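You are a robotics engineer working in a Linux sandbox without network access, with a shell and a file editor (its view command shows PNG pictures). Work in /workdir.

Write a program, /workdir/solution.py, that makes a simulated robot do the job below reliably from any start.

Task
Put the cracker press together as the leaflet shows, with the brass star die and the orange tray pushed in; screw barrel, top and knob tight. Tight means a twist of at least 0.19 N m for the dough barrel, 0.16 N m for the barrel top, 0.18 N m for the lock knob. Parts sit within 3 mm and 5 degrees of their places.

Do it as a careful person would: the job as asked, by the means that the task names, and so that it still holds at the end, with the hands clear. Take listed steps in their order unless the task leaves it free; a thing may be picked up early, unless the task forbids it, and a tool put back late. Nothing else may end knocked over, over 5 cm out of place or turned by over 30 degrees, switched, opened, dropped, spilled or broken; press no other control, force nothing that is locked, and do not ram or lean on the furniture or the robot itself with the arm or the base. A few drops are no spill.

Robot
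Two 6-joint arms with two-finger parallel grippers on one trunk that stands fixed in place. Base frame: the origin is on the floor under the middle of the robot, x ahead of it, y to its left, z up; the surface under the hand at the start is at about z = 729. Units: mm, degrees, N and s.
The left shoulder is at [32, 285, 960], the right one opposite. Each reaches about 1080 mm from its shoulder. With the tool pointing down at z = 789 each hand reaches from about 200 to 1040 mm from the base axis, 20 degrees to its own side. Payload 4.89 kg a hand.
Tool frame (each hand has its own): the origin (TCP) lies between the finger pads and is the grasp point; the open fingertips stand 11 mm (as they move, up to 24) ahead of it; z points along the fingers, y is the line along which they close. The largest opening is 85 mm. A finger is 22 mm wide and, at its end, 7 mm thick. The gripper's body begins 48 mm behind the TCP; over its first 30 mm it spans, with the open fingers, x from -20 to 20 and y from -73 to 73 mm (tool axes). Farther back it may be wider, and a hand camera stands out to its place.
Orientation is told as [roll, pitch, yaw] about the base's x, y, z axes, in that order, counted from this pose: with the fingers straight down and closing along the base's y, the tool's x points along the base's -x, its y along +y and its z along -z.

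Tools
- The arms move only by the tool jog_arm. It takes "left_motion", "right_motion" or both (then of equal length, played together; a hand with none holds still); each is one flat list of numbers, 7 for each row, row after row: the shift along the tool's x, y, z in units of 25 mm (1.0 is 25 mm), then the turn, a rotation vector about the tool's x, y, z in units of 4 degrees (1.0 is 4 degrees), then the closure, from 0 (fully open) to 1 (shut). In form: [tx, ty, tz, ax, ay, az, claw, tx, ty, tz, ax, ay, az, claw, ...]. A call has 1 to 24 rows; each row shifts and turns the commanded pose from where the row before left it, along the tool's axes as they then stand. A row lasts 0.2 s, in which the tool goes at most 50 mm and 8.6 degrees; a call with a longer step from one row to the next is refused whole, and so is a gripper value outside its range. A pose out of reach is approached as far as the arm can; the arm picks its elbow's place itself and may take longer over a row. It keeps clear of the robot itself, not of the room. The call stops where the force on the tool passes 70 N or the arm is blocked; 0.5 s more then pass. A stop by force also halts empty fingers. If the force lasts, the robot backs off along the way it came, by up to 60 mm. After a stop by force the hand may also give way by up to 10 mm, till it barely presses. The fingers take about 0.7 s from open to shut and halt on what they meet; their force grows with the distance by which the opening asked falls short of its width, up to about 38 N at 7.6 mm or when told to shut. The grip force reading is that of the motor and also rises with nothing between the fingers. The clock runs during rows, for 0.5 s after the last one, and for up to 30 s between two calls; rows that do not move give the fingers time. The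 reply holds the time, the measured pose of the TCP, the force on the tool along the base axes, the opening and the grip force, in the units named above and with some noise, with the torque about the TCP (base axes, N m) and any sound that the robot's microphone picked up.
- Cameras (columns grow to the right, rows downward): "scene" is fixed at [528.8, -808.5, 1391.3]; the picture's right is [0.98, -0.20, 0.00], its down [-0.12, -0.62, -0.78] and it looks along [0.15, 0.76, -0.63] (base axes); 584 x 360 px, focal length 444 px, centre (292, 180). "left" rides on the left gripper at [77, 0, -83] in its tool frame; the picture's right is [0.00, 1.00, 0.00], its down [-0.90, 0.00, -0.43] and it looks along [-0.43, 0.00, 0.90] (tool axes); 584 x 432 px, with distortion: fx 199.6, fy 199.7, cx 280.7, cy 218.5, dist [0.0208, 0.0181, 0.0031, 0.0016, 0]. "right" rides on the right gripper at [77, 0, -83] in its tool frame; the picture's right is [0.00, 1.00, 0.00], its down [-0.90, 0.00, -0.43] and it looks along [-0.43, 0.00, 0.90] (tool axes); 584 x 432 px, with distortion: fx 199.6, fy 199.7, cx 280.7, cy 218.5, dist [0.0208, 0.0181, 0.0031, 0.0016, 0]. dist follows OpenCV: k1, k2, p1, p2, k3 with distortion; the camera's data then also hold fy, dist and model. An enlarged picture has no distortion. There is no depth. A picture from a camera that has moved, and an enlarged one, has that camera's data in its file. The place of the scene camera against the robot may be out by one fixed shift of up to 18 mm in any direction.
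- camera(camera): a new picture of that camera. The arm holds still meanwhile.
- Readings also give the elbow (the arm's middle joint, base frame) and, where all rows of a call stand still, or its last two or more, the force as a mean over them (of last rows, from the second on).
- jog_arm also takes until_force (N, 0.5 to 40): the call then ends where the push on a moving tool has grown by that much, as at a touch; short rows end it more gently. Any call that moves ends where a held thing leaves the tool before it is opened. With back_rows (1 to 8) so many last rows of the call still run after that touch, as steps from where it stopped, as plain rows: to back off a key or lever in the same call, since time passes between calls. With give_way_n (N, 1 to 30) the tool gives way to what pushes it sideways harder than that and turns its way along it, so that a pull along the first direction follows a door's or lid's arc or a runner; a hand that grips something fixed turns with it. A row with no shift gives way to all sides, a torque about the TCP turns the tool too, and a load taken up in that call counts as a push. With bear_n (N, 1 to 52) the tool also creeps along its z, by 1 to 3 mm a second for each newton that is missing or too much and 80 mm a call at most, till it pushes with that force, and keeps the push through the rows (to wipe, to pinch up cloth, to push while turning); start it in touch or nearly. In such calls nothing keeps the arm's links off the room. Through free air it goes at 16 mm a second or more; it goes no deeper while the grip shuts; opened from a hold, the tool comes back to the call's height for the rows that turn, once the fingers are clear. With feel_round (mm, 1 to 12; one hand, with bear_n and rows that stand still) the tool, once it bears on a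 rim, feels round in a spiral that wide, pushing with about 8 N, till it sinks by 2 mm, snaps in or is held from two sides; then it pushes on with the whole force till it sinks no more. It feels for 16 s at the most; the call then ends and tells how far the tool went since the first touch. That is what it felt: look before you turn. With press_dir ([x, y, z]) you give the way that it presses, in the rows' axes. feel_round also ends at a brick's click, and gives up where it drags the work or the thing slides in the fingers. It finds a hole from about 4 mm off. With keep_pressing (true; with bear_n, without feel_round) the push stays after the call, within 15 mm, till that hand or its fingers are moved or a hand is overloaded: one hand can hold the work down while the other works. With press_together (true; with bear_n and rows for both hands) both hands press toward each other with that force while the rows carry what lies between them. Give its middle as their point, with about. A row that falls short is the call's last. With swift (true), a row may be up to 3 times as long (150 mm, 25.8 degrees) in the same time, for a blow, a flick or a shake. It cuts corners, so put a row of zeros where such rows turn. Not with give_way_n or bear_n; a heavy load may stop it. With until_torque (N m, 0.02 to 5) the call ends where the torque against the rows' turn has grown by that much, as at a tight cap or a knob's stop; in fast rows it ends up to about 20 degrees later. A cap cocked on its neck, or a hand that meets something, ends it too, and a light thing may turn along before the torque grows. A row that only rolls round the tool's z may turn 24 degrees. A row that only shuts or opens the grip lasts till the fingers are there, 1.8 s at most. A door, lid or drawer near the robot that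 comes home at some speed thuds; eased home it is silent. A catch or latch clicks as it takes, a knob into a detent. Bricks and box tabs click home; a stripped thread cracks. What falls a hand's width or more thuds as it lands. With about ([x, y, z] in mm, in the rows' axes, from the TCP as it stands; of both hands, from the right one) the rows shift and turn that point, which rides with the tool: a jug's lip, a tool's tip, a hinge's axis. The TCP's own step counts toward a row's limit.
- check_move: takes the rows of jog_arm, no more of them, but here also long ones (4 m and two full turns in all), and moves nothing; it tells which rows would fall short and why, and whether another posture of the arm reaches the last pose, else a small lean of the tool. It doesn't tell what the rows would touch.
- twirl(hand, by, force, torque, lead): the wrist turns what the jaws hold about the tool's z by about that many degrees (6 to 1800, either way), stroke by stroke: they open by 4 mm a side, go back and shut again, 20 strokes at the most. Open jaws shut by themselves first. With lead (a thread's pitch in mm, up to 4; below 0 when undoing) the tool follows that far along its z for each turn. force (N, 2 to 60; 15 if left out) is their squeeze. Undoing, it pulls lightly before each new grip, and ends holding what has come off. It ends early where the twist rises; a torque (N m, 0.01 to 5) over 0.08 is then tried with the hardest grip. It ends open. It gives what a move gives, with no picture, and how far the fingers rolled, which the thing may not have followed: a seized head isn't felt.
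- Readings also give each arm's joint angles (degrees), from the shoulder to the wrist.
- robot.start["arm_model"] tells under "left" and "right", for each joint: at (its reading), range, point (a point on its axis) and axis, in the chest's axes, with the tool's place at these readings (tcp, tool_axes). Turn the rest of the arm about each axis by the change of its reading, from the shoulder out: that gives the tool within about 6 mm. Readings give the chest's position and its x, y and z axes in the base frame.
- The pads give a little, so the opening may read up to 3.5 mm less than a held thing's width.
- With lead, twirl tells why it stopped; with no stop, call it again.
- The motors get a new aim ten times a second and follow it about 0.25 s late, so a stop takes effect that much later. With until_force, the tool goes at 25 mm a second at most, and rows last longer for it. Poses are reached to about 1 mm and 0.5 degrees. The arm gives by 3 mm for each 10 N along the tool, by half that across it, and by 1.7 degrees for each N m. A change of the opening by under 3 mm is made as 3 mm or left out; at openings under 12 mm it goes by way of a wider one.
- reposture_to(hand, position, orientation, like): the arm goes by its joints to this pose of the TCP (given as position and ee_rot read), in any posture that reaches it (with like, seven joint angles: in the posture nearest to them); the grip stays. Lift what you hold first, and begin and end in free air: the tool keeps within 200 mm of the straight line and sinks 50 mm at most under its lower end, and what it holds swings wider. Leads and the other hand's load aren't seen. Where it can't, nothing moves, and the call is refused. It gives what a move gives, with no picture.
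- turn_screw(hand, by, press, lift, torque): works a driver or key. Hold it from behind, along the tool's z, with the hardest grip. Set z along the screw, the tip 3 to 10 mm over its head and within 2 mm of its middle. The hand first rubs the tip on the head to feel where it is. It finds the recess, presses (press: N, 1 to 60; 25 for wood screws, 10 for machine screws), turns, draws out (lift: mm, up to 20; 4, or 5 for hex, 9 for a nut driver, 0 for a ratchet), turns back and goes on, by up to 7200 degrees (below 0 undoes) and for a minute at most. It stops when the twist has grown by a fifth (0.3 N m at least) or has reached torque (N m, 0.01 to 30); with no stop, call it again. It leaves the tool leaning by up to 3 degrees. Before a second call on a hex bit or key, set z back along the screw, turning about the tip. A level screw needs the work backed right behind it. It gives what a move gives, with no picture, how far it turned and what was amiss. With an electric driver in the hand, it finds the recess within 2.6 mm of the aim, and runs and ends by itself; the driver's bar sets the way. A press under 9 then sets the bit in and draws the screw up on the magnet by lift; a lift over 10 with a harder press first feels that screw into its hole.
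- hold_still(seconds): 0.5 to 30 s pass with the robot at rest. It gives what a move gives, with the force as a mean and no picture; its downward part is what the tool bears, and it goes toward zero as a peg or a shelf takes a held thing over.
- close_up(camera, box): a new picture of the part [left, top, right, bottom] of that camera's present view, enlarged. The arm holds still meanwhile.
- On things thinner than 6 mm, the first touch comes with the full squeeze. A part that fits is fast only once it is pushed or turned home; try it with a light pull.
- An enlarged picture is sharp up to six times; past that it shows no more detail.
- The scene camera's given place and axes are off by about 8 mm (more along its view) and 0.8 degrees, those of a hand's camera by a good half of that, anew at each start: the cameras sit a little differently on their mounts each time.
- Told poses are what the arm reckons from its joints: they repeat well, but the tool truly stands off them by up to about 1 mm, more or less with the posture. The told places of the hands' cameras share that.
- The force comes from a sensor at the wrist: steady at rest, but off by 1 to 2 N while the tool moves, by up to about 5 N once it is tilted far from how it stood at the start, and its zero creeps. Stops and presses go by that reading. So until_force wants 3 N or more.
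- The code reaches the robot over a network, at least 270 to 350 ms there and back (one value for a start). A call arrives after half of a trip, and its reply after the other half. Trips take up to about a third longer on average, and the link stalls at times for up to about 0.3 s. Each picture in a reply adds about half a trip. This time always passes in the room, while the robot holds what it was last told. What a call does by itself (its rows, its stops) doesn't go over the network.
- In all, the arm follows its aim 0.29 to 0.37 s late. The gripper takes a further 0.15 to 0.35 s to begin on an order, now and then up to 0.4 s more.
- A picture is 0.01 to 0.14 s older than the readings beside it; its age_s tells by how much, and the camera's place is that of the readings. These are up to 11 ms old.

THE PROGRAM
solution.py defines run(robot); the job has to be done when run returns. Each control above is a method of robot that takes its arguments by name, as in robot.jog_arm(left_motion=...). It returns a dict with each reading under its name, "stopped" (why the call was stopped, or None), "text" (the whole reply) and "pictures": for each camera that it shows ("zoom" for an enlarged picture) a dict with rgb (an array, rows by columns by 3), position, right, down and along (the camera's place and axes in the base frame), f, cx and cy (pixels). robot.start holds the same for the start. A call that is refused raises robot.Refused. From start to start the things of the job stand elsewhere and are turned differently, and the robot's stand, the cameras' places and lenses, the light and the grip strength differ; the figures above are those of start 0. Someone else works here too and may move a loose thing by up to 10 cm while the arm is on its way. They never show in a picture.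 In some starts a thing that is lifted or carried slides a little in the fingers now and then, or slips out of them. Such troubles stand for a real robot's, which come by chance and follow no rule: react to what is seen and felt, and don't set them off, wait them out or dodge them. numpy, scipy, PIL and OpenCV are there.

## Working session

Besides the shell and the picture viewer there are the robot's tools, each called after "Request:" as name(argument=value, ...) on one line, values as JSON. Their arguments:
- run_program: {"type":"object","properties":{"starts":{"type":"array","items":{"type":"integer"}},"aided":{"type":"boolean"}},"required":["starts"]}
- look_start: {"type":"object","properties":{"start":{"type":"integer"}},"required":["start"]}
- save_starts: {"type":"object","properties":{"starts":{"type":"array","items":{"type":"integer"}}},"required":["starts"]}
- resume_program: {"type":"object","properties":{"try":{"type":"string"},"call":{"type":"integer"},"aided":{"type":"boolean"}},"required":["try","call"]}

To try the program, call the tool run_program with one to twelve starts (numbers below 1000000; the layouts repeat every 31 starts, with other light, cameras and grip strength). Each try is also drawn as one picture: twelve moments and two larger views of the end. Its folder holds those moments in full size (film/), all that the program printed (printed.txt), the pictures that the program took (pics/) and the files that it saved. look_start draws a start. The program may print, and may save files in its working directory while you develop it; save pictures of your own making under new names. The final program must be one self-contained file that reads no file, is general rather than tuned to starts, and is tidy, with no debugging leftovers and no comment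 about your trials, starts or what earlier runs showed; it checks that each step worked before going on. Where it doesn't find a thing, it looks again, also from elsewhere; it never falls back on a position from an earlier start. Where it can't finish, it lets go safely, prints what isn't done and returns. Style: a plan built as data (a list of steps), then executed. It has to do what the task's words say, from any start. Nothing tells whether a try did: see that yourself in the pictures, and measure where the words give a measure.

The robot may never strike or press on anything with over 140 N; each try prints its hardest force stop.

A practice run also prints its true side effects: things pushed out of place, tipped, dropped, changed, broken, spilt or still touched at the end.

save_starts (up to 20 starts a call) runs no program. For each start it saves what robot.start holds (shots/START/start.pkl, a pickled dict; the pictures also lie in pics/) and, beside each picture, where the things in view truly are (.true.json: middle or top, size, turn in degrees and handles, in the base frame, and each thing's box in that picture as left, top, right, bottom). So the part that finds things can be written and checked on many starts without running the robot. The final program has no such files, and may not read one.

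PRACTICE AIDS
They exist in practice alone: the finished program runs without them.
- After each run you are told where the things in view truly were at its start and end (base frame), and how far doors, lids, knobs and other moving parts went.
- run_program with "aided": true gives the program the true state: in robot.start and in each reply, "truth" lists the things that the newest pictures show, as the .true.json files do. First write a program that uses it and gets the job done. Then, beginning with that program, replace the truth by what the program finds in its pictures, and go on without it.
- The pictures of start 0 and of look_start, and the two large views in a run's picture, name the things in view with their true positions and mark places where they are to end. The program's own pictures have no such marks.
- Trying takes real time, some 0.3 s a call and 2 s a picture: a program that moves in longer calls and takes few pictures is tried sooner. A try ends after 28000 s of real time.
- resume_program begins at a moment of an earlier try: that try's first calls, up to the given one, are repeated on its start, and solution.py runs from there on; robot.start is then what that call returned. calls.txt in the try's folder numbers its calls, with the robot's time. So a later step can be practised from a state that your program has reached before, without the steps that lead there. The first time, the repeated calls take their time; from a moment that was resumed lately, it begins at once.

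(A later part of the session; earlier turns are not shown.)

```bash
cd /workdir && cat src/04_arm.py src/06_finding.py
```

```text
# -------------------------------------------------------------------- arms

UPPER_ARM, FOREARM, WRIST_OFFSET, WRIST_LINK, TOOL_LENGTH = 425, 392, 134, 100, 242
ROLL_LIMIT = 170
WIDEST = 85
CAMERA = shift(77, 0, -83) @ turn(Y, -25.5) @ turn(Z, 90)


def fingertip(opening):
    """How far the fingertips stand ahead of the TCP."""
    return 11 + 54 * (np.sqrt(1 - ((opening / 2 - 5) / 57.15) ** 2) - 0.755)


@functools.lru_cache(maxsize=None)
def hand_spheres(opening):
    """Rows of x, y, z and radius that cover the gripper and, last, its camera, in the tool's frame."""
    pad, tip = opening / 2, fingertip(opening)
    finger = [(x, pad + y, tip - 0.5, 0.5) for x in (-10.5, 10.5) for y in (0.5, 7)]
    finger += [(x, pad + 3.8, tip - z, 3.8) for x in (-7.5, 0, 7.5) for z in (3.8, 10.5)]
    finger += [(x, pad + 6.5, tip - z, 6.5) for x in (-5, 5) for z in (19, 27, 35, 43)]
    bend = np.arcsin((pad - 5) / 57.15) - np.radians(34)
    knuckle, joint = np.array([30.6 + 32 * np.cos(bend), -83.4 - 32 * np.sin(bend)]), np.array([pad + 25, tip - 51])
    finger += [(x, *p, 10) for x in (-6, 6) for p in [*np.linspace(knuckle, joint, 4), (pad + 15, tip - 44), (44, -82)]]
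    finger += [(x, *p, 9) for x in (-12, 0, 12) for p in np.linspace((pad + 9, tip - 49), (18, -66), 3)]
    body = [(0, y, -69, 21.5) for y in (-20, 0, 20)] + [(0, y, -92, 33) for y in (-12, 12)]
    body += [(0, 0, -z, 43) for z in (128, 160, 195)] + [(0, 0, -245, 52), (0, 0, -275, 50)]
    body += [(-40, 0, -92, 25), (-40, 0, -112, 25), (55, 0, -115, 18), (83, 0, -98, 26)]
    return np.array(finger + [(x, -y, z, r) for x, y, z, r in finger] + body, float)


class Posture:
    """How an arm stands for each of some TCP places and tool directions, with its elbow up."""

    def __init__(self, arm, points, axes):
        self.wrist = points - TOOL_LENGTH * axes
        x, y, _ = (self.wrist - arm.base).T
        bearing = np.arctan2(y, x) - np.arcsin(np.clip(arm.inward * WRIST_OFFSET / np.hypot(x, y), -1, 1))
        out = np.c_[np.cos(bearing), np.sin(bearing), 0 * x]
        across = np.cross(Z, out)
        self.link = unit(np.cross(axes, across))
        self.knuckle = self.wrist - WRIST_LINK * self.link
        self.cuff = self.knuckle - arm.inward * WRIST_OFFSET * across
        span = np.linalg.norm(self.cuff - arm.base, axis=1, keepdims=True)
        along = (self.cuff - arm.base) / span
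        part = np.minimum((span ** 2 + UPPER_ARM ** 2 - FOREARM ** 2) / (2 * span), UPPER_ARM)
        self.elbow = arm.base + part * along + np.sqrt(UPPER_ARM ** 2 - part ** 2) * np.cross(along, across)
        self.stretch = span[:, 0] / (UPPER_ARM + FOREARM)
        self.fine = ((0.4 < self.stretch) & (self.stretch < 0.988) & (np.abs((axes * across).sum(1)) < 0.92)
                     & (self.link[:, 2] > -0.8) & ((self.link * out).sum(1) > 0.1))
        self.strain = (np.maximum(self.stretch - 0.9, 0) / 0.02) ** 2

    def rolls(self, poses):
        """The angle of the last joint for tool poses with these places and directions."""
        x = poses[:, :3, 0]
        return np.degrees(np.arctan2((np.cross(x, self.link) * poses[:, :3, 2]).sum(1), -(x * self.link).sum(1)))

    def spheres(self):
        forearm = [self.cuff + k * (self.elbow - self.cuff) for k in (0, 0.15, 0.3, 0.5, 0.7)]
        return np.stack([self.knuckle, (self.knuckle + self.wrist) / 2, (self.knuckle + self.cuff) / 2, *forearm], 1)


class Arm:
    def __init__(self, cell, side):
        self.cell, self.side = cell, side
        self.inward = -1 if side == "left" else 1
        self.base = np.add(cell.reading["chest position"], (60, -420 * self.inward, 0))
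        self.opening = min(self.read("width"), WIDEST)
        self.aim = self.pose
        self.mount, self.cast = np.zeros(6), np.zeros(3)
        self.load, self.span = None, 0

    def read(self, name):
        return np.array(self.cell.reading[f"{self.side}_{name}"], float)

    @property
    def pose(self):
        pose = shift(self.read("position"))
        pose[:3, :3] = Rotation.from_euler("xyz", self.read("ee_rot"), degrees=True).as_matrix()
        return pose @ turn(Y, 180)

    @property
    def other(self):
        return next(arm for arm in self.cell.arms if arm is not self)

    def distance(self, points):
        return np.linalg.norm((points - self.base)[..., :2], axis=-1)

    def bearing(self, point):
        return heading(point - self.base)

    def posture(self, poses):
        return Posture(self, poses[:, :3, 3], poses[:, :3, 2])

    def roll(self, pose):
        return float(self.posture(pose[None]).rolls(pose[None])[0])

    def spheres(self, poses, opening=None):
        """Centres (one set for each pose) and radii of spheres that cover the hand and the forearm."""
        hand = hand_spheres(round(float(self.read("width") if opening is None else opening)))
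        limb = self.posture(poses).spheres()
        return np.concatenate([carry(poses, hand[:, :3]), limb], 1), np.r_[hand[:, 3], np.full(limb.shape[1], 58)]

    def clearance(self, poses, opening=None, ignore=()):
        """For each pose, the room that the arm has from the table, the things on it and the other arm."""
        centres, radii = self.spheres(poses, opening)
        room = self.cell.clearance(centres, 1.1 * radii, ignore)
        if self.other in ignore:
            return room
        theirs, sizes = self.other.spheres(self.other.pose[None])
        mine, big = radii > 9.5, sizes > 9.5
        apart = cdist(centres[:, mine].reshape(-1, 3), theirs[0, big]) - sizes[big]
        return np.minimum(room, (apart.min(1).reshape(len(poses), -1) - radii[mine]).min(1))

    def cheapest(self, poses, costs, room):
        """The pose of least cost that is in reach and has that much room."""
        posture = self.posture(poses)
        usable = np.flatnonzero(posture.fine & (np.abs(posture.rolls(poses)) < ROLL_LIMIT))
        usable = usable[np.argsort((costs + posture.strain)[usable])]
        for k in range(0, len(usable), 40):
            some = poses[usable[k:k + 40]]
            free = self.clearance(some) > room
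            if free.any():
                return some[free][0]
        return None

    def sweep(self, waypoints, step, angle):
        """Poses one row apart through waypoints of place, tool direction and roll, eased at both ends."""
        w = np.array([np.r_[point, axis, roll] for point, axis, roll in waypoints])
        rows = [max(length(b[:3] - a[:3]) / step,
                    (1.3 * angle_between(a[3:6], b[3:6]) + abs(b[6] - a[6]) + 0.1 * length(b[:2] - a[:2])) / angle, 1e-3)
                for a, b in zip(w, w[1:])]
        marks = np.r_[0, np.cumsum(rows)]
        pace = np.r_[0.3, 0.65, np.ones(max(int(marks[-1]) - 1, 0)), 0.65, 0.3, 0.1]
        w = np.array([np.interp(np.cumsum(pace) / pace.sum() * marks[-1], marks, column) for column in w.T]).T
        axes, rolls = unit(w[:, 3:6]), np.radians(w[:, 6:])
        link = Posture(self, w[:, :3], axes).link
        x = -np.cos(rolls) * link - np.sin(rolls) * np.cross(axes, link)
        poses = np.tile(np.eye(4), (len(w), 1, 1))
        poses[:, :3] = np.stack([x, np.cross(axes, x), axes, w[:, :3]], 2)
        return poses

    def waypoint(self, pose, height=0.0, draw=0.0):
        """A pose as a waypoint: raised to a height, and drawn toward the shoulder as told or as the reach demands."""
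        point = place(pose)
        if height or draw:
            point[2] = max(point[2], height)
            points = point + np.arange(draw, draw + 250, 10)[:, None] * unit((self.base - point) * (1, 1, 0))
            point = points[np.argmax(Posture(self, points, np.tile(pose[:3, 2], (len(points), 1))).stretch < 0.965)]
        return point, pose[:3, 2], self.roll(pose)

    def route(self, goal):
        """The best of some ways to a pose: short, in reach and well clear of everything."""
        step, angle = (22, 6) if self.load else (36, 7.5)
        ends = self.waypoint(self.aim), self.waypoint(goal)
        heights = [max(self.aim[2, 3], goal[2, 3])] + [self.cell.table + h for h in (150, 220, 290, 360, 430)]
        ways = [[]] + [[self.waypoint(self.aim, h, a), self.waypoint(goal, h, b)]
                       for h in heights for a, b in ((0, 0), (90, 0), (0, 90), (170, 170))]
        options = sorted((self.sweep([ends[0], *way, ends[1]], step, angle) for way in ways), key=len)
        best, least = None, np.inf
        for poses in options:
            if len(poses) < least and self.posture(poses).fine[1:].all():
                room = self.clearance(poses)
                if self.load:
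                    skin = carry(poses @ self.load.offset, self.load.shape.skin)
                    room = np.minimum(room, self.cell.clearance(skin, 0))
                cost = len(poses) + ((np.maximum(50 - room, 0) / 20) ** 3).sum()
                if cost < least and room.min() > min(8, room[0] - 1, room[-1] - 1):
                    best, least = poses, cost
        if best is None:
            raise Trouble(f"the {self.side} arm finds no free way")
        return best

    def play(self, poses, **options):
        """Run the tool through poses, one a row; returns why it stopped early, if it did."""
        for k in range(0, len(poses), 24):
            rows = []
            for pose in poses[k:k + 24]:
                step, self.aim = inverse(self.aim) @ pose, pose
                rows += [*place(step) / 25, *rotation_vector(step) / 4, 1 - self.opening / WIDEST]
            reply = self.cell.call("jog_arm", **{f"{self.side}_motion": np.round(rows, 5).tolist()}, **options)
            error = inverse(self.aim) @ self.pose
            if reply["stopped"] or "bear_n" in options or "out of reach" in reply["text"]:
                self.aim = self.pose
            else:
                self.aim = self.aim @ nudge(0.3 * np.r_[place(error), rotation_vector(error)])
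            if self.load and self.read("width") < self.span - 4:
                raise Trouble(f"the {self.unload().name} slipped out of the fingers")
            if reply["stopped"]:
                return reply["stopped"]
        return None

    def travel(self, goal):
        """Go to a pose through free air."""
        stopped = self.play(self.route(goal))
        if stopped or length(place(self.pose) - place(goal)) > 12:
            raise Trouble(f"the {self.side} arm did not get through: {stopped or 'it fell short'}")

    def glide(self, goal, speed=60.0, **options):
        """Go straight to a pose near by, at a speed in mm a second."""
        return self.play(self.sweep([self.waypoint(self.aim), self.waypoint(goal)], 0.2 * speed, 4), **options)

    def spin(self, angle, rate=22.5, **options):
        """Roll the tool about its z, by at most rate degrees a row."""
        angles = np.linspace(0, angle, int(abs(angle) / rate) + 2)[1:]
        return self.play([self.aim @ turn(Z, a) for a in angles], **options)

    def park(self):
        rest = pointing_down((430, -400 * self.inward, 1080))
        if length(place(rest) - place(self.pose)) > 20:
            self.travel(rest)

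    def grip(self, opening):
        self.opening = min(opening, WIDEST)
        self.play([self.aim])

    def clasp(self, thing):
        """Shut the fingers on a thing with their whole force."""
        self.grip(WIDTHS[thing.name] - 9)
        self.span = self.read("width")
        if abs(self.span - WIDTHS[thing.name] + 0.5) > 3:
            raise Trouble(f"the fingers did not close squarely on the {thing.name}")

    def unload(self):
        thing, self.load = self.load, None
        thing.put(thing.pose)
        return thing

    def face(self, point, direction, distance, roll=None, above=16):
        """Bring the camera to look at a point as nearly as may be along a direction and from a distance."""
        sight = CAMERA @ turn(X, above)
        sides = [unit(np.cross(direction, carry(turn(Z, a), X))) for a in range(10, 370, 45)]
        directions = [direction] + [carry(turn(side, lean), direction) for side in sides for lean in (12, 25, 40)]
        spins = np.array([turn(Z, a) @ inverse(sight) for a in range(0, 360, 15)])
        poses, costs = [], []
        for d, farther in itertools.product(directions, (1, 1.2, 1.5)):
            poses.append(shift(point) @ swing(Z, d) @ shift(0, 0, -distance * farther) @ spins)
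            costs += [angle_between(d, direction) + 60 * (farther - 1)] * len(spins)
        poses = np.concatenate(poses)
        rolls = self.posture(poses).rolls(poses)
        costs += 0.08 * np.abs(rolls - self.roll(self.aim)) if roll is None else 0.4 * np.abs(rolls - roll)
        goal = self.cheapest(poses, costs, 35)
        if goal is None:
            raise Trouble(f"the {self.side} camera finds no place to look from")
        self.travel(goal)

    def photograph(self, point, radius):
        """An enlarged picture of a ball round a point."""
        lens = self.cell.lenses[self.side]
        ball = carry(inverse(self.pose @ CAMERA), point) + radius * np.r_[np.eye(3), -np.eye(3)]
        spots = ball[:, :2] / np.maximum(ball[:, 2:], 20) * lens["f"] + (lens["cx"], lens["cy"])
        size = np.array(lens["rgb"].shape[1::-1])
        half = size / 2 * np.clip((np.ptp(spots, axis=0) / size).max(), 1 / 6, 1)
        middle = np.clip((spots.min(0) + spots.max(0)) / 2, half, size - half)
        return self.enlarge(np.r_[middle - half, middle + half])

    def enlarge(self, box):
        reply = self.cell.call("close_up", camera=self.side, box=[int(v) for v in box])
        return View(reply["pictures"]["zoom"], self)



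# ----------------------------------------------------------------- finding

CREDIBLE = 0.45


def scan_table(arm):
    """Pictures of an arm's half of the table."""
    arm.other.park()
    size = np.tile(arm.cell.lenses[arm.side]["rgb"].shape[1::-1], 2)
    views = []
    for x, y, lean in (640, 310, 14), (770, 260, 25), (770, 40, 25), (640, 90, 14):
        station = (x, -arm.inward * y, 1090) + arm.cell.chance.uniform(-15, 15, 3)
        arm.travel(pointing_down(station) @ turn(Y, -lean))
        views += [arm.enlarge(size * (left, 0, left + 0.55, 0.55)) for left in (0.035, 0.41)]
    return views


def look_round(arm, point, radius, distance, stations):
    """Pictures of a ball from stations of bearing, lean and wrist roll, never twice from quite the same places."""
    arm.other.park()
    views = []
    for bearing, lean, *roll in stations:
        bearing += arm.bearing(point) + arm.cell.chance.uniform(-12, 12)
        arm.face(point, slant(bearing, lean), distance, *roll)
        views.append(arm.photograph(point, radius))
    return views


def leeway_of(thing):
    return LEVEL if thing.shape is BOARD or thing.name == "stand" else FREE


def spot(thing, views, low, high):
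    """Note where a thing is if the views show it between two corners of the table; tells whether they do."""
    pose, quality = search(thing, views, low, high, leeway_of(thing))
    if quality > 0.8 * CREDIBLE:
        thing.put(pose)
    return quality > 0.8 * CREDIBLE


def work_area(cell):
    corners = np.vstack([carry(board.pose, BOARD.corners) for board in cell.boards])[:, :2]
    return corners.min(0) - 130, (place(cell.things["leaflet"].pose)[0] + 60, corners[:, 1].max() + 130)


def calibrate(cell, scans):
    """Measure on the stand how each camera sits on its hand, and on the table how it renders colours."""
    stand, views = cell.stand, list(scans)
    for arm in reversed(cell.arms):
        stations = (0, 12, -150), (70, 35, -75), (0, 45, 0), (-70, 35, 75), (0, 12, 150)
        views += look_round(arm, stand.middle, 120, 300, stations)
    for reach in 10, 3:
        stand.put(fit(stand, stand.pose, views, LEVEL, reach, calibrate=cell.arms)[0])
    cell.table = stand.pose[2, 3]
    for arm in cell.arms:
        own = [view for view in views if view.arm is arm]
        tones = np.vstack([view.tones[::8, ::8].reshape(-1, 3) for view in own])
        arm.cast = (np.median(tones[own[0].likeness("table", tones) > 0.2], 0) - TINTS["table"][0]) * (0, 1, 1)
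    if min(fit(stand, stand.pose, [view], FIXED, 2)[1] for view in views[len(scans):]) < 0.8 * CREDIBLE:
        raise Trouble("the views of the stand disagree")


def survey(cell):
    """Find everything on the table."""
    for arm in cell.arms:
        arm.mount, arm.cast = np.zeros(6), np.zeros(3)
    views = [view for arm in cell.arms for view in scan_table(arm)]
    for thing in cell.things.values():
        thing.put(None)
    if not spot(cell.stand, views, (520, -480), (1080, 600)):
        raise Trouble("the stand is not to be seen")
    y = cell.stand.middle[1]
    areas = {"left board": ((520, y), (1080, 640)), "right board": ((520, -520), (1080, y)),
             "leaflet": ((960, y - 200), (1170, y + 200))}
    spot(cell.things["leaflet"], views, *areas["leaflet"])
    calibrate(cell, views)
    for name, area in areas.items():
        if not spot(cell.things[name], views, *area):
            raise Trouble(f"the {name} is not to be seen")
    cell.left_wall = max(cell.left_wall, cell.things["left board"].middle[1] + 370)
    for thing in cell.things.values():
        if thing.pose is None:
            spot(thing, views, *work_area(cell))


def study(cell, thing):
    """Measure a thing from close by where it is thought to be; tells whether it is there."""
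    if thing.pose is None:
        return False
    size = thing.shape.radius
    thing.views = look_round(cell.nearest_arm(thing.middle), thing.middle, size + 18, 190 + size, [(-55, 35), (55, 35)])
    pose, _ = best_fit(thing, twins(thing, thing.pose), thing.views, leeway_of(thing), 5 + size / 15)
    pose, quality = fit(thing, pose, thing.views, leeway_of(thing), 2)
    if quality > CREDIBLE:
        thing.put(pose)
    return quality > CREDIBLE


def seek_nearby(cell, thing):
    if thing.pose is None:
        return False
    point = np.r_[thing.middle[:2], cell.table]
    views = look_round(cell.nearest_arm(point), point, 170, 400, [(-70, 30), (0, 15), (70, 30)])
    return spot(thing, views, point[:2] - 140, point[:2] + 140)


def seek_everywhere(cell, thing):
    return spot(thing, [view for arm in cell.arms for view in scan_table(arm)], *work_area(cell))


def locate(cell, thing):
    """Measure where a thing is now, looking farther and farther from where it last was."""
    if not (study(cell, thing) or any(seek(cell, thing) and study(cell, thing) for seek in (seek_nearby, seek_everywhere))):
        raise Trouble(f"the {thing.name} is not to be found")
```

```bash
cd /workdir && cat src/05_vision.py
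```

```text
# ------------------------------------------------------------------ vision

# How far a fit may take a pose: along x, y and z, and round them.
FREE = (20, 20, 20, 25, 25, 25)
LEVEL = (20, 20, 20, 0.01, 0.01, 25)
SHIFTING = (3, 3, 3, 0.01, 0.01, 0.01)
FIXED = (0.01,) * 6


def sample(image, spots):
    """The image at an array of (column, row) spots."""
    spots = np.asarray(spots, np.float32)
    flat = np.resize(spots, (spots.size // 2000 + 1, 1000, 2))
    values = cv2.remap(image, flat, None, cv2.INTER_LINEAR, borderMode=cv2.BORDER_REPLICATE)
    return values.reshape(-1, 3)[:spots.size // 2].reshape(*spots.shape[:-1], 3)


class View:
    """An undistorted picture from a hand's camera."""

    def __init__(self, picture, arm):
        self.arm = arm
        self.f, self.centre = picture["f"], np.array([picture["cx"], picture["cy"]]) - 0.5
        self.told = shift(picture["position"])
        self.told[:3, :3] = Rotation.from_matrix(np.c_[picture["right"], picture["down"], picture["along"]]).as_matrix()
        r, g, b = cv2.split(np.log(cv2.GaussianBlur(np.asarray(picture["rgb"], np.float32), (0, 0), 0.9) + 8))
        self.tones = cv2.merge([(r + g + b) / 3, r - g, b - g])
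        self.size = np.array(r.shape[::-1])
        self.faint = max(0.008, 2 * np.median(np.linalg.norm(np.diff(self.tones[::9], axis=1), axis=2)))
        arms = [a.spheres(a.pose[None]) for a in arm.cell.arms]
        arms = np.vstack([np.c_[centres[0], radii + 1.5] for centres, radii in arms])
        self.arms = arms[carry(inverse(self.told), arms[:, :3])[:, 2] > arms[:, 3]]
        self.doubt = 0.6
        self.adjust(np.zeros(2))

    def adjust(self, drift):
        """Set the camera's pose from its mount and from how far this one picture is taken to be off sideways."""
        self.camera = self.told @ nudge(self.arm.mount) @ shift(*drift, 0)

    def anchor(self):
        """Keep the camera where the latest fit has put it."""
        self.told, self.doubt = self.camera @ inverse(nudge(self.arm.mount)), 0.05

    def scale(self, point):
        """Pixels to the mm at a point."""
        return self.f / max(carry(inverse(self.camera), point)[2], 20)

    def project(self, points):
        local = carry(inverse(self.camera), points)
        return local[..., :2] / np.maximum(local[..., 2:], 1) * self.f + self.centre

    def frames(self, spots, margin=-3):
        return ((spots > -margin) & (spots < self.size + margin - 1)).all(-1)

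    def shows(self, points, thing=None):
        """Which points are in the picture and hidden neither by an arm nor by any other thing."""
        shown = self.frames(self.project(points))
        eye, points = place(self.camera), points[shown]
        rays, centres = unit(points - eye), self.arms[:, :3] - eye
        along = rays @ centres.T
        nearest = np.minimum(along, np.linalg.norm(points - eye, axis=1)[:, None])
        clear = ((centres ** 2).sum(1) + nearest * (nearest - 2 * along) > self.arms[:, 3] ** 2).all(1)
        for other in self.arm.cell.things.values():
            if other is not thing and other.pose is not None and other.shape is not BOARD:
                near = clear & (np.linalg.norm(np.cross(rays, other.middle - eye), axis=1) < other.shape.radius)
                if near.any():
                    local = carry(inverse(other.pose), np.vstack([eye, points[near]]))
                    clear[near] = ~other.shape.crossed(local[1:], local[0] - local[1:], -1.2)
        shown[shown] = clear
        return shown

    def likeness(self, name, tones):
        """How much tones look like a thing, from 0 to 1."""
        mean, spread = TINTS[name]
        return np.exp(-0.5 * (((tones - self.arm.cast - mean) / spread) ** 2).sum(-1))

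    def ridges(self, slack):
        """For eight directions, a map of how clear an edge runs that way within slack pixels."""
        small = cv2.resize(self.tones, None, fx=2 / slack, fy=2 / slack, interpolation=cv2.INTER_AREA)
        down, right = np.gradient(small, axis=(0, 1))
        xx, xy, yy = [cv2.transform(a * b, np.ones((1, 3))) for a, b in ((right, right), (right, down), (down, down))]
        power = xx + yy + 1e-9
        maps = []
        for angle in np.radians(np.arange(0, 180, 22.5, dtype=np.float32)):
            c, s = np.cos(angle), np.sin(angle)
            clear = np.maximum(4 * (s * s * xx - 2 * s * c * xy + c * c * yy) - 3 * power, 0) / (power + 0.035 ** 2)
            maps.append(cv2.blur(cv2.dilate(clear, np.ones((3, 3), np.uint8)), (3, 3)))
        return np.array(maps)


class Tracing:
    """The edges of a thing that one view would show, and the edges that the picture has near them."""

    def __init__(self, view, thing, pose):
        self.view, self.thing = view, thing
        shape = thing.shape
        index, out = shape.seen_from(carry(inverse(pose), place(view.camera)))
        weights = shape.share[index] * np.where(out.any(1), 1, 0.5)
        shown = view.shows(carry(pose, shape.points[index]), thing)
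        self.points, self.tangents, self.out = shape.points[index[shown]], shape.tangents[index[shown]], out[shown]
        self.weights = weights[shown] / weights.sum()
        self.rim = self.out.any(1)
        self.scale = view.scale(carry(pose, self.points.mean(0))) if shown.any() else 1
        self.sigma = np.hypot(0.8, 0.3 * self.scale)

    def measure(self, pose, reach):
        """Find the four likeliest edges within reach mm across each sample, and how the samples move with the pose."""
        view, points = self.view, carry(pose, self.points)
        spots = view.project(points)
        along = unit(view.project(carry(pose, self.points + 0.1 * self.tangents)) - spots)
        across = along[:, ::-1] * (-1, 1)
        across[((view.project(carry(pose, self.points + self.out)) - spots) * across).sum(1) < 0] *= -1
        span = int(np.clip(reach * self.scale, 3, 50)) + 3
        lines = spots[:, None] + np.arange(-span, span + 1)[:, None] * across[:, None]
        aside = np.clip(0.6 * self.scale, 1.3, 4)
        strips = sample(view.tones, [lines + k * aside * along[:, None] for k in (-1, 0, 1)])
        tones = strips.mean(0)
        slope = np.linalg.norm(np.diff(tones, axis=1), axis=2)
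        skew = (strips[2] - strips[0]) / (2 * aside)
        peak, skew = slope[:, 2:-2], ((skew[:, 2:-3] + skew[:, 3:-2]) ** 2).sum(2)
        clear = (peak >= slope[:, 1:-3]) * (peak > slope[:, 3:-1]) * peak ** 2 / (peak ** 2 + skew + view.faint ** 2)
        rise = np.diff(np.log(slope + 1e-4) + (tones[:, 1:, 0] + tones[:, :-1, 0]) / 2, axis=1)
        before, after = rise[:, 1:-2], rise[:, 2:-1]
        offsets = np.arange(2.5 - span, span - 2) + np.clip((before + after) / np.maximum(before - after, 0.05) / 2, -1.5, 1.5)
        like = np.sqrt(view.likeness(self.thing.name, tones))
        apt = np.where(self.rim[:, None], (0.15 + like[:, :-5]) * (1 - 0.6 * like[:, 5:]), 0.6) * clear * peak ** 0.3
        best = np.argsort(-apt, axis=1)[:, :4]
        self.offsets, self.clear, self.apt = (np.take_along_axis(a, best, 1) for a in (offsets, clear, apt))
        self.inner, self.across = like[:, span - 3], across
        local = carry(inverse(view.camera), points)
        pull = np.c_[across, -(across * local[:, :2]).sum(1) / local[:, 2]] * view.f / local[:, 2:]
        self.by_camera = -np.c_[pull, np.radians(np.cross(local, pull))]
        pull = pull @ view.camera[:3, :3].T
        self.by_pose = np.c_[pull, np.radians(np.cross(points - carry(pose, self.thing.shape.middle), pull))]

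    def targets(self, expected, reach):
        """Where each sample's edge likely lies, given where it is expected, and the weight that this deserves."""
        sigma = max(self.sigma, 0.5 * reach * self.scale)
        odds = self.apt * np.exp(-0.5 * ((self.offsets - expected[:, None]) / sigma) ** 2) + 1e-12
        total = odds.sum(1)
        return (odds * self.offsets).sum(1) / total, 20 * self.weights * total / (total + 0.1) / (self.sigma * sigma)

    def agreement(self):
        """The shares of the edges that are found in place, and of the outline that has the thing's colour."""
        found = (self.clear * np.exp(-0.25 * (self.offsets / self.sigma) ** 2)).max(1)
        weights = self.weights / ((self.across @ self.across.T) ** 4 @ self.weights + 0.05)
        return np.average(found, weights=weights), np.average(self.inner, weights=weights * self.rim + 1e-9)


def trace(thing, pose, views):
    middle = carry(pose, thing.shape.middle)
    tracings = [Tracing(view, thing, pose) for view in views
                if view.frames(view.project(middle), thing.shape.radius * view.scale(middle))]
    return [tracing for tracing in tracings if tracing.weights.sum() > 0.1]


def fit(thing, pose, views, leeway=FREE, reach=6.0, whole=0.25, calibrate=()):
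    """Draw a pose to the edges within reach in the views, and with it the camera mounts of the arms to calibrate.

    Returns the pose and how well the views bear it out, from 0 to 1; for full marks
    one of them has to show the share whole of the thing's edges.
    """
    arms = list(calibrate)
    stiffness = np.concatenate([leeway, *[(3, 3, 6, 0.5, 0.5, 0.5)] * len(arms), *[[v.doubt] * 2 for v in views]]) ** -2.0
    state = np.concatenate([np.zeros(6), *[arm.mount for arm in arms], np.zeros(2 * len(views))])
    mounts, drifts = state[6:6 + 6 * len(arms)].reshape(-1, 6), state[6 + 6 * len(arms):].reshape(-1, 2)
    for k, reach in enumerate(np.geomspace(reach, 0.6, 7)):
        for view, drift in zip(views, drifts):
            view.adjust(drift)
        if k in (0, 2, 5):
            tracings = trace(thing, pose, views)
        for tracing in tracings:
            tracing.measure(pose, reach)
        slopes = [np.hstack([t.by_pose, *[t.by_camera * (arm is t.view.arm) for arm in arms],
                             *[t.by_camera[:, :2] * (view is t.view) for view in views]]) for t in tracings]
        step = np.zeros(len(state))
        for narrowing in (1, 0.9, 0.8, 0.7, 0.6):
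            matrix, vector = np.diag(stiffness), -stiffness * state
            for tracing, slope in zip(tracings, slopes):
                targets, weights = tracing.targets(slope @ step, reach * narrowing)
                matrix += slope.T @ (slope * weights[:, None])
                vector += slope.T @ (targets * weights)
            step = np.linalg.solve(matrix, vector)
        state += step
        pose = nudge(step[:6], carry(pose, thing.shape.middle)) @ pose
        for arm, mount in zip(arms, mounts):
            arm.mount = mount.copy()
    shares = np.array([tracing.weights.sum() for tracing in tracings])
    edges, colour = shares @ np.reshape([tracing.agreement() for tracing in tracings], (-1, 2)) / (shares.sum() + 0.02)
    return pose, edges * min(1, 0.2 + 1.6 * colour) * min(1, shares.max(initial=0) / whole)


def best_fit(thing, poses, views, leeway=FREE, reach=6.0, whole=0.25):
    """The best fit from several poses; in doubt the thing is taken to be upright."""
    fits = [fit(thing, pose, views, leeway, reach, whole) for pose in poses]
    return max(fits, key=lambda found: found[1] - 0.003 * np.sqrt(tilt(found[0])), default=(None, 0))


def twins(thing, pose):
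    """A pose, and those that could be mistaken for it."""
    middle = thing.shape.middle
    poses = [pose]
    if 3 < tilt(pose) < 40:
        poses.append(swing(pose[:3, 2], Z, carry(pose, middle)) @ pose)
    if 180 in RESTS[thing.name]:
        poses.append(pose @ turn(X, 180, middle))
    if thing.name == "star die":
        poses += [pose @ turn(Z, angle) for angle in (-20, 20)]
    return poses


def likely_spots(thing, views, low, high, pitch):
    """The points of a level grid between two corners where the views show a thing's colour and are not blank."""
    grid = np.moveaxis(np.mgrid[low[0]:high[0]:pitch, low[1]:high[1]:pitch, low[2]:low[2] + 0.5], 0, -1)[:, :, 0]
    votes, voters = np.zeros((2, *grid.shape[:2]))
    window = (int(max(3, 1.5 * thing.shape.radius / pitch)),) * 2
    for view in views:
        spots = view.project(grid)
        tones, framed = sample(view.tones, spots), view.frames(spots)
        contrast = np.maximum(cv2.blur(tones ** 2, window) - cv2.blur(tones, window) ** 2, 0).sum(2)
        votes += framed * view.likeness(thing.name, tones) * np.minimum(contrast / 0.006, 1)
        voters += framed
    votes = ndimage.gaussian_filter(votes / (voters + 0.3), 0.5 * thing.shape.solids[0].corners[:, 1].std() / pitch)
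    likely = votes > 0.25 * votes.max()
    return grid[likely], votes[likely] / (votes.max() + 1e-9)


def outline_scores(view, ridges, shape, turns, spots):
    """For each spot of a shape's first solid and each turn about that, how much of its outline lies on edges."""
    points = shape.points - shape.solids[0].middle
    eyes = (place(view.camera) - spots.mean(0)) @ turns
    a, b = (eyes @ side.T > (points * side).sum(1) for side in (shape.left, shape.right))
    running = np.cumsum(shape.share * np.where(a != b, 1, 0.5 * (shape.sharp & a)), axis=1)
    index = np.array([np.searchsorted(row, row[-1] * np.arange(0.01, 1, 0.02)) for row in running])
    points, tangents = points[index] @ turns.swapaxes(1, 2), shape.tangents[index] @ turns.swapaxes(1, 2)
    along = view.project(points + spots.mean(0) + tangents) - view.project(points + spots.mean(0))
    way = np.round(np.arctan2(along[..., 1], along[..., 0]) * 8 / np.pi).astype(int) % 8
    x, y, z = ((points @ axis).astype(np.float32) + ((spots - place(view.camera)) @ axis).astype(np.float32)[:, None, None]
               for axis in view.camera[:3, :3].T)
    small = ridges.shape[2] / view.size[0]
    column, row = (np.clip(v / z * float(view.f * small) + float((c + 0.5) * small + 1), 0, n + 1).astype(np.int32)
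                   for v, c, n in zip((x, y), view.centre, ridges.shape[:0:-1]))
    return np.pad(ridges, ((0, 0), (1, 1), (1, 1)), constant_values=0.2)[way, row, column].mean(2)


def guesses(thing, views, low, high, pitch):
    """Rough poses of a thing that rests somewhere between two corners of the table, the likeliest first."""
    shape, cell = thing.shape, views[0].arm.cell
    anchor = shape.solids[0].middle
    ridges = functools.cache(lambda v: v.ridges(max(2, 0.8 * pitch * v.scale(np.r_[(low + high) / 2, cell.table]))))
    found = []
    for rest in RESTS[thing.name]:
        yaws = np.arange(0, 360 if rest % 180 else SYMMETRY[thing.name], np.clip(600 / shape.radius, 3, 20))
        turns = np.array([turn(Z, yaw) @ turn(X, rest) for yaw in yaws])
        height = cell.table + 4 - carry(turns[0], shape.corners - anchor)[:, 2].min()
        spots, votes = likely_spots(thing, views, np.r_[low, height], high, pitch)
        patches = (spots[:, :2] - low) // 140 @ (1, 100)
        for patch in np.unique(patches):
            some = spots[patches == patch]
            nearest = sorted(views, key=lambda v: np.abs(v.project(some.mean(0)) / v.size - 0.5).max())[:3]
            scores = np.mean([outline_scores(v, ridges(v), shape, turns[:, :3, :3], some) for v in nearest], 0)
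            found += zip(scores.max(1) * votes[patches == patch] ** 0.2, some, turns[scores.argmax(1)])
    chosen = []
    for _, spot, turned in sorted(found, key=lambda guess: -guess[0])[:500]:
        pose = shift(spot) @ turned @ shift(-anchor)
        new = all(length(carry(pose - other, shape.middle)) > 2.5 * pitch
                  or angle_between(pose[:3, 2], other[:3, 2]) > 25 for other in chosen)
        if new and (shape is BOARD or cell.clearance(carry(pose, shape.skin), 0, [thing]) > -8):
            chosen.append(pose)
            yield pose


def search(thing, views, low, high, leeway=FREE):
    """The best pose of a thing between two corners of the table, and how well the views bear it out."""
    pitch = np.clip(thing.shape.radius / 10, 3, 8)
    for view in views:
        view.adjust(np.zeros(2))
    rough = guesses(thing, views, np.asarray(low, float), np.asarray(high, float), pitch)
    pose, _ = best_fit(thing, list(itertools.islice(rough, 6)), views, leeway, 1.6 * pitch, 0.7)
    return best_fit(thing, [] if pose is None else twins(thing, pose), views, leeway, 4, 0.7)
```

```bash
cd /workdir && cat src/07_grips.py src/08_handling.py; cat dev/wrap.py dev/mk.py dev/lg dev/ed.py
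```

```text
# ------------------------------------------------------------------- grips
# A grip is a pose of the tool in a thing's frame. The fingers always close at right angles to the thing's z.

WIDTHS = {"stand": 64, "tray": 75.5, "star die": 40, "barrel": 44, "plunger": 12, "top": 54, "handle": 24, "knob": 27.5}
GAP = 24        # by how much the fingers open wider than a thing
STANDOFF = 50   # from how far the hand goes straight to a thing, and a thing straight down


def grips_at(name, point, pitch, depth, yaw=0):
    """The two grips, camera above and below, that lean by pitch and have a point depth behind the fingertips."""
    grip = pointing_down(point, yaw) @ turn(Y, pitch) @ shift(0, 0, depth - fingertip(WIDTHS[name]))
    return [grip, grip @ turn(Z, 180)]


def down_to(name, level, pitches, yaws=(0,), y=0):
    """Grips whose fingers reach to a level of the thing."""
    return [grip for pitch, a in zip(pitches, np.radians(np.abs(pitches))) for yaw in yaws
            for grip in grips_at(name, (0, y, level + np.copysign(11 * np.sin(a), np.cos(a)) + 10 * np.cos(a)), pitch, 10, yaw)]


def across(name, level, beyond, pitches):
    """Grips whose fingers cross the thing's axis at a level and reach that far beyond it."""
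    return [grip for pitch, a in zip(pitches, np.radians(pitches))
            for grip in grips_at(name, (0, 0, level), pitch, (beyond - 11 * abs(np.cos(a))) / np.sin(a))]


STYLES = {
    "stand": [grip for x in (0, -40, 40) for pitch in range(-39, 40, 13) for grip in grips_at("stand", (x, 0, 75), pitch, 20)],
    "tray": down_to("tray", 7, (0, -12, 12, -25, 25, -38, 38), (90,), -41) + down_to("tray", 4, (20, 35), (90,)),
    "star die": down_to("star die", 5.5, (0, 12, 24), (0, 20, 40)) + down_to("star die", 2.5, (24, 36), (0, 20, 40)),
    "barrel": (down_to("barrel", 66, (0, 15, 30)) + across("barrel", 54, 18, (45, 60, 75, 90, 105, 120))
               + across("barrel", 63, 13, (135,))),
    "plunger": down_to("plunger", 84, (0, 15, 30, 45)) + across("plunger", 55, 9, (45, 60, 75, 90, 105, 120, 135)),
    "top": down_to("top", 2.5, (0, 15, 30, 45)) + down_to("top", 19.5, (135,)),
    "handle": down_to("handle", 3, (0, 15, 30, 45)),
    "knob": down_to("knob", 3, (0, 15, 30, 45)) + down_to("knob", 14.5, (135,)),
}

# For each thing, one row for each style of grip and one column for each turn that leaves the thing as it was.
GRIPS = {name: np.array([[turn(Z, a) @ style for a in range(0, 360, max(SYMMETRY[name], 15))] for style in styles])
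         for name, styles in STYLES.items()}

Move = collections.namedtuple("Move", "cost arm grip goal")


def grip_costs(cell, thing, path, ignore=()):
    """For each arm and grip, the cost of holding a thing along a path and of taking or leaving it at the path's end."""
    grips, width = GRIPS[thing.name].reshape(-1, 4, 4), WIDTHS[thing.name]
    stages = [(pose @ grips, width) for pose in reversed(path)]
    stages += [(path[-1] @ grips @ shift(0, 0, -back), min(width + GAP, WIDEST)) for back in (0, STANDOFF)]
    costs = np.tile((np.degrees(np.arccos(np.clip(-stages[0][0][:, 2, 2], -1, 1))) / 15) ** 2, (2, 1))
    for arm, cost in zip(cell.arms, costs):
        for poses, _ in stages:
            posture = arm.posture(poses)
            fine = posture.fine & (posture.stretch < 0.98) & (np.abs(posture.rolls(poses)) < ROLL_LIMIT - 8)
            cost += np.where(fine, posture.strain / len(stages), np.inf)
        for poses, opening in stages:
            usable = np.isfinite(cost)
            if usable.any():
                room = arm.clearance(poses[usable], opening, [thing, arm.other, *ignore])
                cost[usable] += np.where(room > 0.5, 8 / (np.abs(room) + 1), np.inf)
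    return costs.reshape(2, *GRIPS[thing.name].shape[:2])


def from_above(cell, thing, pose):
    """The path down to a resting pose, raised by as much as that seems to lie within its support."""
    sunk = min(cell.clearance(carry(pose, thing.shape.points), 0, [thing]), 0)
    return [shift(0, 0, height - sunk) @ pose for height in (STANDOFF, 0)]


def best_move(cell, thing, takes, leaves, goal):
    """The cheapest way to take a thing and leave it at a goal, from the costs of the grips at both ends."""
    total = takes.min(2) + leaves.min(2)
    side, style = np.unravel_index(total.argmin(), total.shape)
    take, leave, grips = takes[side, style].argmin(), leaves[side, style].argmin(), GRIPS[thing.name][style]
    return Move(total.min(), cell.arms[side], grips[take], goal @ grips[leave] @ inverse(grips[take]))


def stopovers(cell, thing, avoid):
    """For each way that a thing can rest, the handiest free place on each board that is not near a point to avoid."""
    lying = [rest for rest in RESTS[thing.name] if 85 < rest < 100 and SYMMETRY[thing.name] == 1]
    turns = [turn(Z, yaw) for yaw in range(0, SYMMETRY[thing.name], 45)]
    turns += [turn(Z, yaw) @ turn(X, rest) for rest in lying for yaw in range(0, 360, 45)]
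    for turned, board in itertools.product(turns, cell.boards):
        pose = turned @ shift(-thing.shape.middle)
        pose[2, 3] += BOARD.height - carry(pose, thing.shape.corners)[:, 2].min()
        spots = carry(board.pose, [(x, y, 0) for x in range(-60, 61, 20) for y in range(-100, 101, 20)])
        skin = spots[:, None] + carry(pose, thing.shape.skin)
        inside = (BOARD.corners.max(0) - np.abs(carry(inverse(board.pose), skin)))[..., :2].min((1, 2))
        room = np.min([other.shape.distance(carry(inverse(other.pose), skin)).min(1)
                       for other in cell.obstacles([thing, *cell.boards])], 0)
        if avoid is not None:
            room = np.minimum(room, np.linalg.norm((skin - avoid)[..., :2], axis=2).min(1) - 90)
        reach = np.max([arm.distance(spots) for arm in cell.arms], 0)
        merit = 3 * np.minimum(room, 50) + 2 * np.minimum(inside, 30) - np.maximum(reach, 780)
        free = (room > 15) & (inside > 6)
        if free.any():
            yield shift(spots[free][merit[free].argmax()]) @ pose


def best_stopover(cell, thing, takes, leaves=None, avoid=None):
    """The best move to a place on a board; with leaves, its cost includes that of going on from there."""
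    moves = []
    for pose in stopovers(cell, thing, avoid):
        there = grip_costs(cell, thing, from_above(cell, thing, pose))
        onward = there.min() if leaves is None else min((there.min(2) + leaves.min(2)).min(), 150 + there.min())
        move = best_move(cell, thing, takes, there, pose)
        moves.append(move._replace(cost=move.cost + onward + tilt(pose) / 6))
    return min(moves, key=lambda move: move.cost, default=Move(np.inf, None, None, None))


# ---------------------------------------------------------------- handling


def reach_for(arm, goal):
    """Go straight to a gripping pose, feeling for anything in the way."""
    if arm.glide(goal, 25, until_force=5):
        if length(place(arm.pose) - place(goal)) > 5:
            raise Trouble(f"the {arm.side} hand met something on its way")
        arm.glide(arm.aim @ shift(0, 0, -3))


def take(move, thing):
    """Grip a thing that was just located, after a last look at it."""
    arm = move.arm
    if not np.isfinite(move.cost):
        raise Trouble(f"there is no way to grip the {thing.name}")
    arm.other.park()
    arm.grip(WIDTHS[thing.name] + GAP)
    arm.travel(thing.pose @ move.grip @ shift(0, 0, -STANDOFF))
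    view = arm.photograph(thing.middle, thing.shape.radius + 10)
    pose, quality = fit(thing, thing.pose, [view], SHIFTING, 3)
    if quality < 0.8 * CREDIBLE or length(place(pose) - place(thing.pose)) > 5:
        raise Trouble(f"the {thing.name} is no longer where it was")
    for earlier in thing.views:
        earlier.doubt = 2
    thing.put(fit(thing, thing.pose, [*thing.views, view], leeway_of(thing), 2.5)[0])
    reach_for(arm, thing.pose @ move.grip)
    arm.clasp(thing)


def pick_up(move, thing):
    take(move, thing)
    move.arm.load = thing
    thing.put(thing.pose, move.arm)
    move.arm.glide(shift(0, 0, STANDOFF) @ move.arm.aim, 30)


def let_go(arm):
    if arm.load:
        arm.unload()
    arm.grip(arm.read("width") + GAP)
    arm.glide(arm.aim @ shift(0, 0, -STANDOFF))


def measure_load(arm, views):
    """Note how a thing now sits in the fingers."""
    thing, hand = arm.load, arm.pose
    pose, quality = fit(thing, thing.pose, views, (4, 4, 4, 4, 4, 4), 4)
    if quality < 1.2 * CREDIBLE:
        pivot = (0, 0, fingertip(arm.span) - 8)
        slid = [hand @ turn(Y, angle, pivot) @ shift(0, 0, out) @ thing.offset for angle in (0, -12, 12, -25, 25) for out in (0, 5)]
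        pose, quality = best_fit(thing, [pose, *slid], views)
    if quality < 0.7 * CREDIBLE:
        raise Trouble(f"the {thing.name} cannot be made out in the fingers")
    thing.put(pose, arm)


def hand_for(thing, goal):
    """The pose of the hand that brings what it holds to a goal."""
    return spun_like(goal, thing.pose, SYMMETRY[thing.name]) @ inverse(thing.offset)


def set_down(move):
    arm, thing = move.arm, move.arm.load
    arm.travel(shift(0, 0, STANDOFF) @ move.goal @ inverse(thing.offset))
    with contextlib.suppress(Trouble):
        measure_load(arm, [arm.photograph(thing.middle, thing.shape.radius + 10)])
    hand = hand_for(thing, move.goal)
    if not arm.glide(shift(0, 0, 10) @ hand, 25, until_force=4):
        arm.glide(shift(0, 0, -10) @ hand, 6, until_force=3.5)
    let_go(arm)


def put_back(arm):
    """Set what a hand holds down on a board."""
    thing, grips = arm.load, GRIPS[arm.load.name]
    unlike = np.abs((thing.offset @ grips - np.eye(4)) * (1, 1, 1, 0.02)).sum((2, 3))
    takes = np.array([np.where((unlike == unlike.min()) & (each is arm), 0, np.inf) for each in arm.cell.arms])
    move = best_stopover(arm.cell, thing, takes)
    if not np.isfinite(move.cost):
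        raise Trouble(f"there is no place to set the {thing.name} down")
    set_down(move)


def put_aside(cell, thing, avoid):
    locate(cell, thing)
    move = best_stopover(cell, thing, grip_costs(cell, thing, from_above(cell, thing, thing.pose)), avoid=avoid)
    pick_up(move, thing)
    set_down(move)


# ------------------------------------------------------------------- stand

SCREWING_REACH = 860   # from an arm's base to the press's axis
RUNWAY = -109          # where the tray is set down before it is pushed in


def blockers(cell, shape, poses, margin, ignore=()):
    """The things that a shape would come too near to in any of some poses."""
    backs = np.array([inverse(pose) for pose in poses])
    return [thing for thing in cell.obstacles([cell.stand, *ignore])
            if shape.distance(carry(backs @ thing.pose, thing.shape.points[::3])).min() < margin]


def ways_to_slide(cell):
    """Ways to slide the stand within reach over the bare table, each with its cost; first of all, to leave it."""
    stand, base = cell.stand, cell.stand.shape.solids[0]
    fixed = np.vstack([carry(thing.pose, thing.shape.points) for thing in [*cell.boards, cell.things["leaflet"]]])
    fixed = fixed[fixed[:, 2] < cell.table + 20]
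    room = min(base.distance(carry(inverse(stand.pose), fixed)).min() - 1, 10)
    edge = min(fixed[:, 0].min() - 20, carry(stand.pose, base.corners)[:, 0].min())
    steps = itertools.product(range(-260, 81, 20), range(-120, 121, 15), range(-105, 106, 15))
    for cost, x, y, angle in sorted((np.hypot(x, y) / 10 + abs(angle) / 3, x, y, angle) for x, y, angle in steps):
        axis = carry(shift(x, y, 0) @ turn(Z, angle, stand.middle), place(stand.pose))
        if cell.nearest_arm(axis).distance(axis) < SCREWING_REACH - (30 if cost else 0):
            way = [shift(k * x, k * y, 0) @ turn(Z, k * angle, stand.middle) @ stand.pose for k in np.arange(1, 7) / 6]
            if (carry(way[-1], base.corners)[:, 0].min() >= edge
                    and all(base.distance(carry(inverse(pose), fixed)).min() > room for pose in reversed(way))):
                yield cost, way


def plan_slide(cell):
    """The best way to a place where the press can be put together, and the parts to clear away first."""
    stand, tray = cell.stand, cell.things["tray"]
    now, least, best = stand.pose, np.inf, None
    for cost, way in ways_to_slide(cell):
        if cost >= least:
            break
        clutter = blockers(cell, stand.shape, way, 12, cell.boards) if cost else []
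        if tray.carrier is not stand:
            clutter += blockers(cell, tray.shape, [way[-1] @ shift(0, RUNWAY, 12)], 18, [tray, *cell.boards])
            stand.put(way[-1])
            strain = grip_costs(cell, tray, path_of(cell, tray), clutter).min()
            stand.put(now)
            cost += 0 if strain < (8 if cost else 16) else np.inf
        cost += sum(12 if thing.name in FITTINGS else np.inf for thing in clutter)
        if cost < least:
            least, best = cost, (way, clutter)
    if best is None:
        raise Trouble("there is no place for the stand within reach")
    return best


def slide_stand(cell, way):
    """Take the stand by its bridge and slide it along a way as far as one grip allows, easing its weight."""
    stand = cell.stand
    takes = grip_costs(cell, stand, [stand.pose])
    moves = [best_move(cell, stand, takes, grip_costs(cell, stand, way[:k + 1]), pose) for k, pose in enumerate(way)
             if angle_between(pose[:3, 0], stand.pose[:3, 0]) < 50]
    move = min(enumerate(moves), key=lambda pair: pair[1].cost - 20 * pair[0])[1]
    take(move, stand)
    easing = {"bear_n": 9, "press_dir": move.arm.pose[2, :3].tolist()}
    move.arm.play([move.arm.aim] * 4, **easing)
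    move.arm.glide(move.goal @ inverse(stand.pose) @ move.arm.aim, 30, **easing)
    let_go(move.arm)
    stand.put(move.goal)


def position_stand(cell):
    """See to it that the stand is where the arms can work on it."""
    for _ in range(10):
        locate(cell, cell.stand)
        way, clutter = plan_slide(cell)
        if clutter:
            put_aside(cell, clutter[0], carry(way[-1], (0, RUNWAY, 0)))
        elif np.allclose(way[-1], cell.stand.pose):
            return
        else:
            slide_stand(cell, way)
    raise Trouble("the stand does not go where it should")


# ======== development wrapper
import pickle,time,base64,traceback,sys
np.set_printoptions(precision=1,suppress=True,linewidth=200)
TN={'stand':'press stand','tray':'catch tray','top':'barrel top','handle':'plunger handle','knob':'lock knob','barrel':'dough barrel','left board':'press parts board','right board':'press parts board','leaflet':'press leaflet'}
class Abort(Exception): pass
class D: limit=2400; most=1; troubles=0; n=0; f=open('log.txt','w'); truth={}; views=[]; states={}; cell=None; fits=[]
def L(*a): print(*a,file=D.f,flush=True)
def state(cell):
    ref=lambda c:None if c is None else getattr(c,'side',None) or c.name
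    return dict(n=D.n,table=cell.table,wall=cell.left_wall,things={n:(t.offset,ref(t.carrier)) for n,t in cell.things.items()},arms=[dict(mount=a.mount,cast=a.cast,opening=a.opening,aim=a.aim) for a in cell.arms],reading={k:v for k,v in cell.reading.items() if k not in('pictures','truth','text')})
_call=Cell.call
def call(self,control,**k):
    if self.reading['clock']-self.robot.start['clock']>D.limit or D.troubles>D.most: raise Abort
    r=_call(self,control,**k); D.n+=1
    for t in r.get('truth') or []:
        if 'centre' in t and 'board' not in t['name']: D.truth[t['name']]=dict(t,n=D.n)
    for h in('left','right'):
        if h+'_motion' in k:
            o={a:(round(b,2) if isinstance(b,float) else b) for a,b in k.items() if 'motion' not in a and a!='press_dir'}
            ex=[l for l in r['text'].split('\n') if not l.startswith(('left_','right_','chest','clock','left joints','right joints'))]
            ex=' '.join(ex).replace('the force on the tool changed by as much as was asked','TOUCH').split('; the commanded')[0]
            fr=[f.name for f in traceback.extract_stack(limit=7)[:-1] if f.name not in('play','inner')][-2:]
            p=np.array(r[h+'_position'])-(0,0,self.table)
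            L(D.n,f"{r['clock']:.0f}s",h[0],'.'.join(fr),len(k[h+'_motion'])//7,p,np.array(r[h+'_ee_rot']),'F',np.array(r[h+'_ft_force']),'Tz',r[h+'_torque'][2],'w',r[h+'_width'],r[h+'_grasp_force'] if 'clasp' in fr else '',*o.values(),ex[:200])
    return r
Cell.call=call
_vi=View.__init__
def vi(self,picture,arm):
    _vi(self,picture,arm); self.id=len(D.views); self.n=D.n
    D.views.append(dict(side=arm.side,state=state(arm.cell),truth=dict(D.truth),pic=dict(picture,rgb=cv2.imencode('.jpg',np.asarray(picture['rgb'])[...,::-1],[1,96,cv2.IMWRITE_JPEG_SAMPLING_FACTOR,cv2.IMWRITE_JPEG_SAMPLING_FACTOR_444])[1])))
View.__init__=vi
def tell(tag,thing,pose,q,views,args=None):
    if pose is None: return L('   #',tag,thing.name,'none')
    t=D.truth.get(TN.get(thing.name,thing.name)); m=carry(pose,thing.shape.middle); s=''
    if t and t['n']>=min(v.n for v in views): s=f"err {m-t['centre']} true tilt {t.get('tilt')} yaw {t.get('yaw')}"
    D.fits.append(dict(tag=tag,name=thing.name,pose=pose,q=q,views=[(v.id,v.camera) for v in views],args=args))
    L(f'   #{len(D.fits)-1}',tag,thing.name,f'q {q:.2f}',m-(0,0,D.cell.table),f'tilt {tilt(pose):.1f} yaw {heading(pose[:3,0]):.1f}',s)
def logged(f):
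    def inner(thing,pose,views,*a,**k):
        r=f(thing,pose,views,*a,**k); c=sys._getframe(1).f_code.co_name
        if c not in('best_fit','search','<listcomp>'): tell(c,thing,*r,views,(pose,a))
        return r
    return inner
fit,best_fit=logged(fit),logged(best_fit)
_search=search
def search(thing,views,*a,**k):
    r=_search(thing,views,*a,**k); tell('search',thing,*r,views); return r
_co=carry_out
def carry_out(cell,title,*a):
    D.cell=cell; i=[s[0] for s in PLAN0].index(title)
    if RESUME and not D.states:
        S=pickle.loads(base64.b64decode(RESUME)); D.n=S['n']; cell.table,cell.left_wall=S['table'],S['wall']
        for n,(o,c) in S['things'].items(): cell.things[n].offset=o; cell.things[n].carrier=cell.things[c] if c else None
        for arm,d in zip(cell.arms,S['arms']): arm.__dict__.update(d)
    D.states[i]=state(cell); L('==',i,title,D.n,f'cpu {time.process_time():.0f}')
    try: return _co(cell,title,*a)
    finally: pickle.dump(dict(views=D.views,states=D.states,fits=D.fits),open('dev.pkl','wb'))
_fh=free_hands
def free_hands(cell):
    L('!!',sys.exc_info()[1]); D.troubles+=sys.exc_info()[1] is not None and not any(w in str(sys.exc_info()[1]) for w in('slipped','slid ','no longer')); _fh(cell)
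_run=run
def run(robot):
    try: _run(robot)
    except Abort: print('ABORT')
PLAN0=PLAN
# mk.py [run first_step] [last_step]
import sys,glob,pickle,base64
src=''.join(open(f).read() for f in sorted(glob.glob('/workdir/src/[01]*.py')))
a=sys.argv[1:]
if a==['final']: open('/workdir/solution.py','w').write(src); sys.exit()
extra=''
if a and a[-1].endswith('.py'): extra=open(a.pop()).read()
res=None;first=0
if len(a)>=2:
    first=int(a[1]); S=pickle.load(open(f'/workdir/runs/{a[0]}/dev.pkl','rb'))['states'][first]; res=base64.b64encode(pickle.dumps(S)); print('resume',a[0],'call',S['n']); a=a[2:]
last=int(a[0])+1 if a else None
open('/workdir/solution.py','w').write(src+open('/workdir/dev/wrap.py').read()+f'RESUME={res!r}\nPLAN=PLAN[{first}:{last}]\n'+extra)
#!/bin/bash
# lg run step [from] [to]
awk -v s="$2" '/^== /{f=($2==s)} f' /workdir/runs/$1/log.txt | grep -v 'face.travel\|park.travel\|scan_table.travel\|take.grip\|regrip.grip\|regrip.spin\|regrip.glide\|take.travel\|let_go.glide' | sed 's/  */ /g; s/\[ /[/g; s/ \]/]/g; s/stopped in row//; s/(\(left\|right\) hand)//; s/the torque grew.*/TORQUE/; s/true //' | awk '!(/study/ && p==$3){print} {p=(/study/)?$3:""}' | cut -c1-${W:-170} | sed -n "${3:-1},${4:-400}p"
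import glob
def sub(f,a,b,n=1):
    f=f if '/' in f else glob.glob(f'/workdir/src/{f}*')[0]
    s=open(f).read(); assert a in s,(f,a); open(f,'w').write(s.replace(a,b,n))
def cut(f,a,b,new):
    f=f if '/' in f else glob.glob(f'/workdir/src/{f}*')[0]
    s=open(f).read(); i=s.index(a); j=s.index(b,i+1) if b else len(s); open(f,'w').write(s[:i]+new+s[j:])
```

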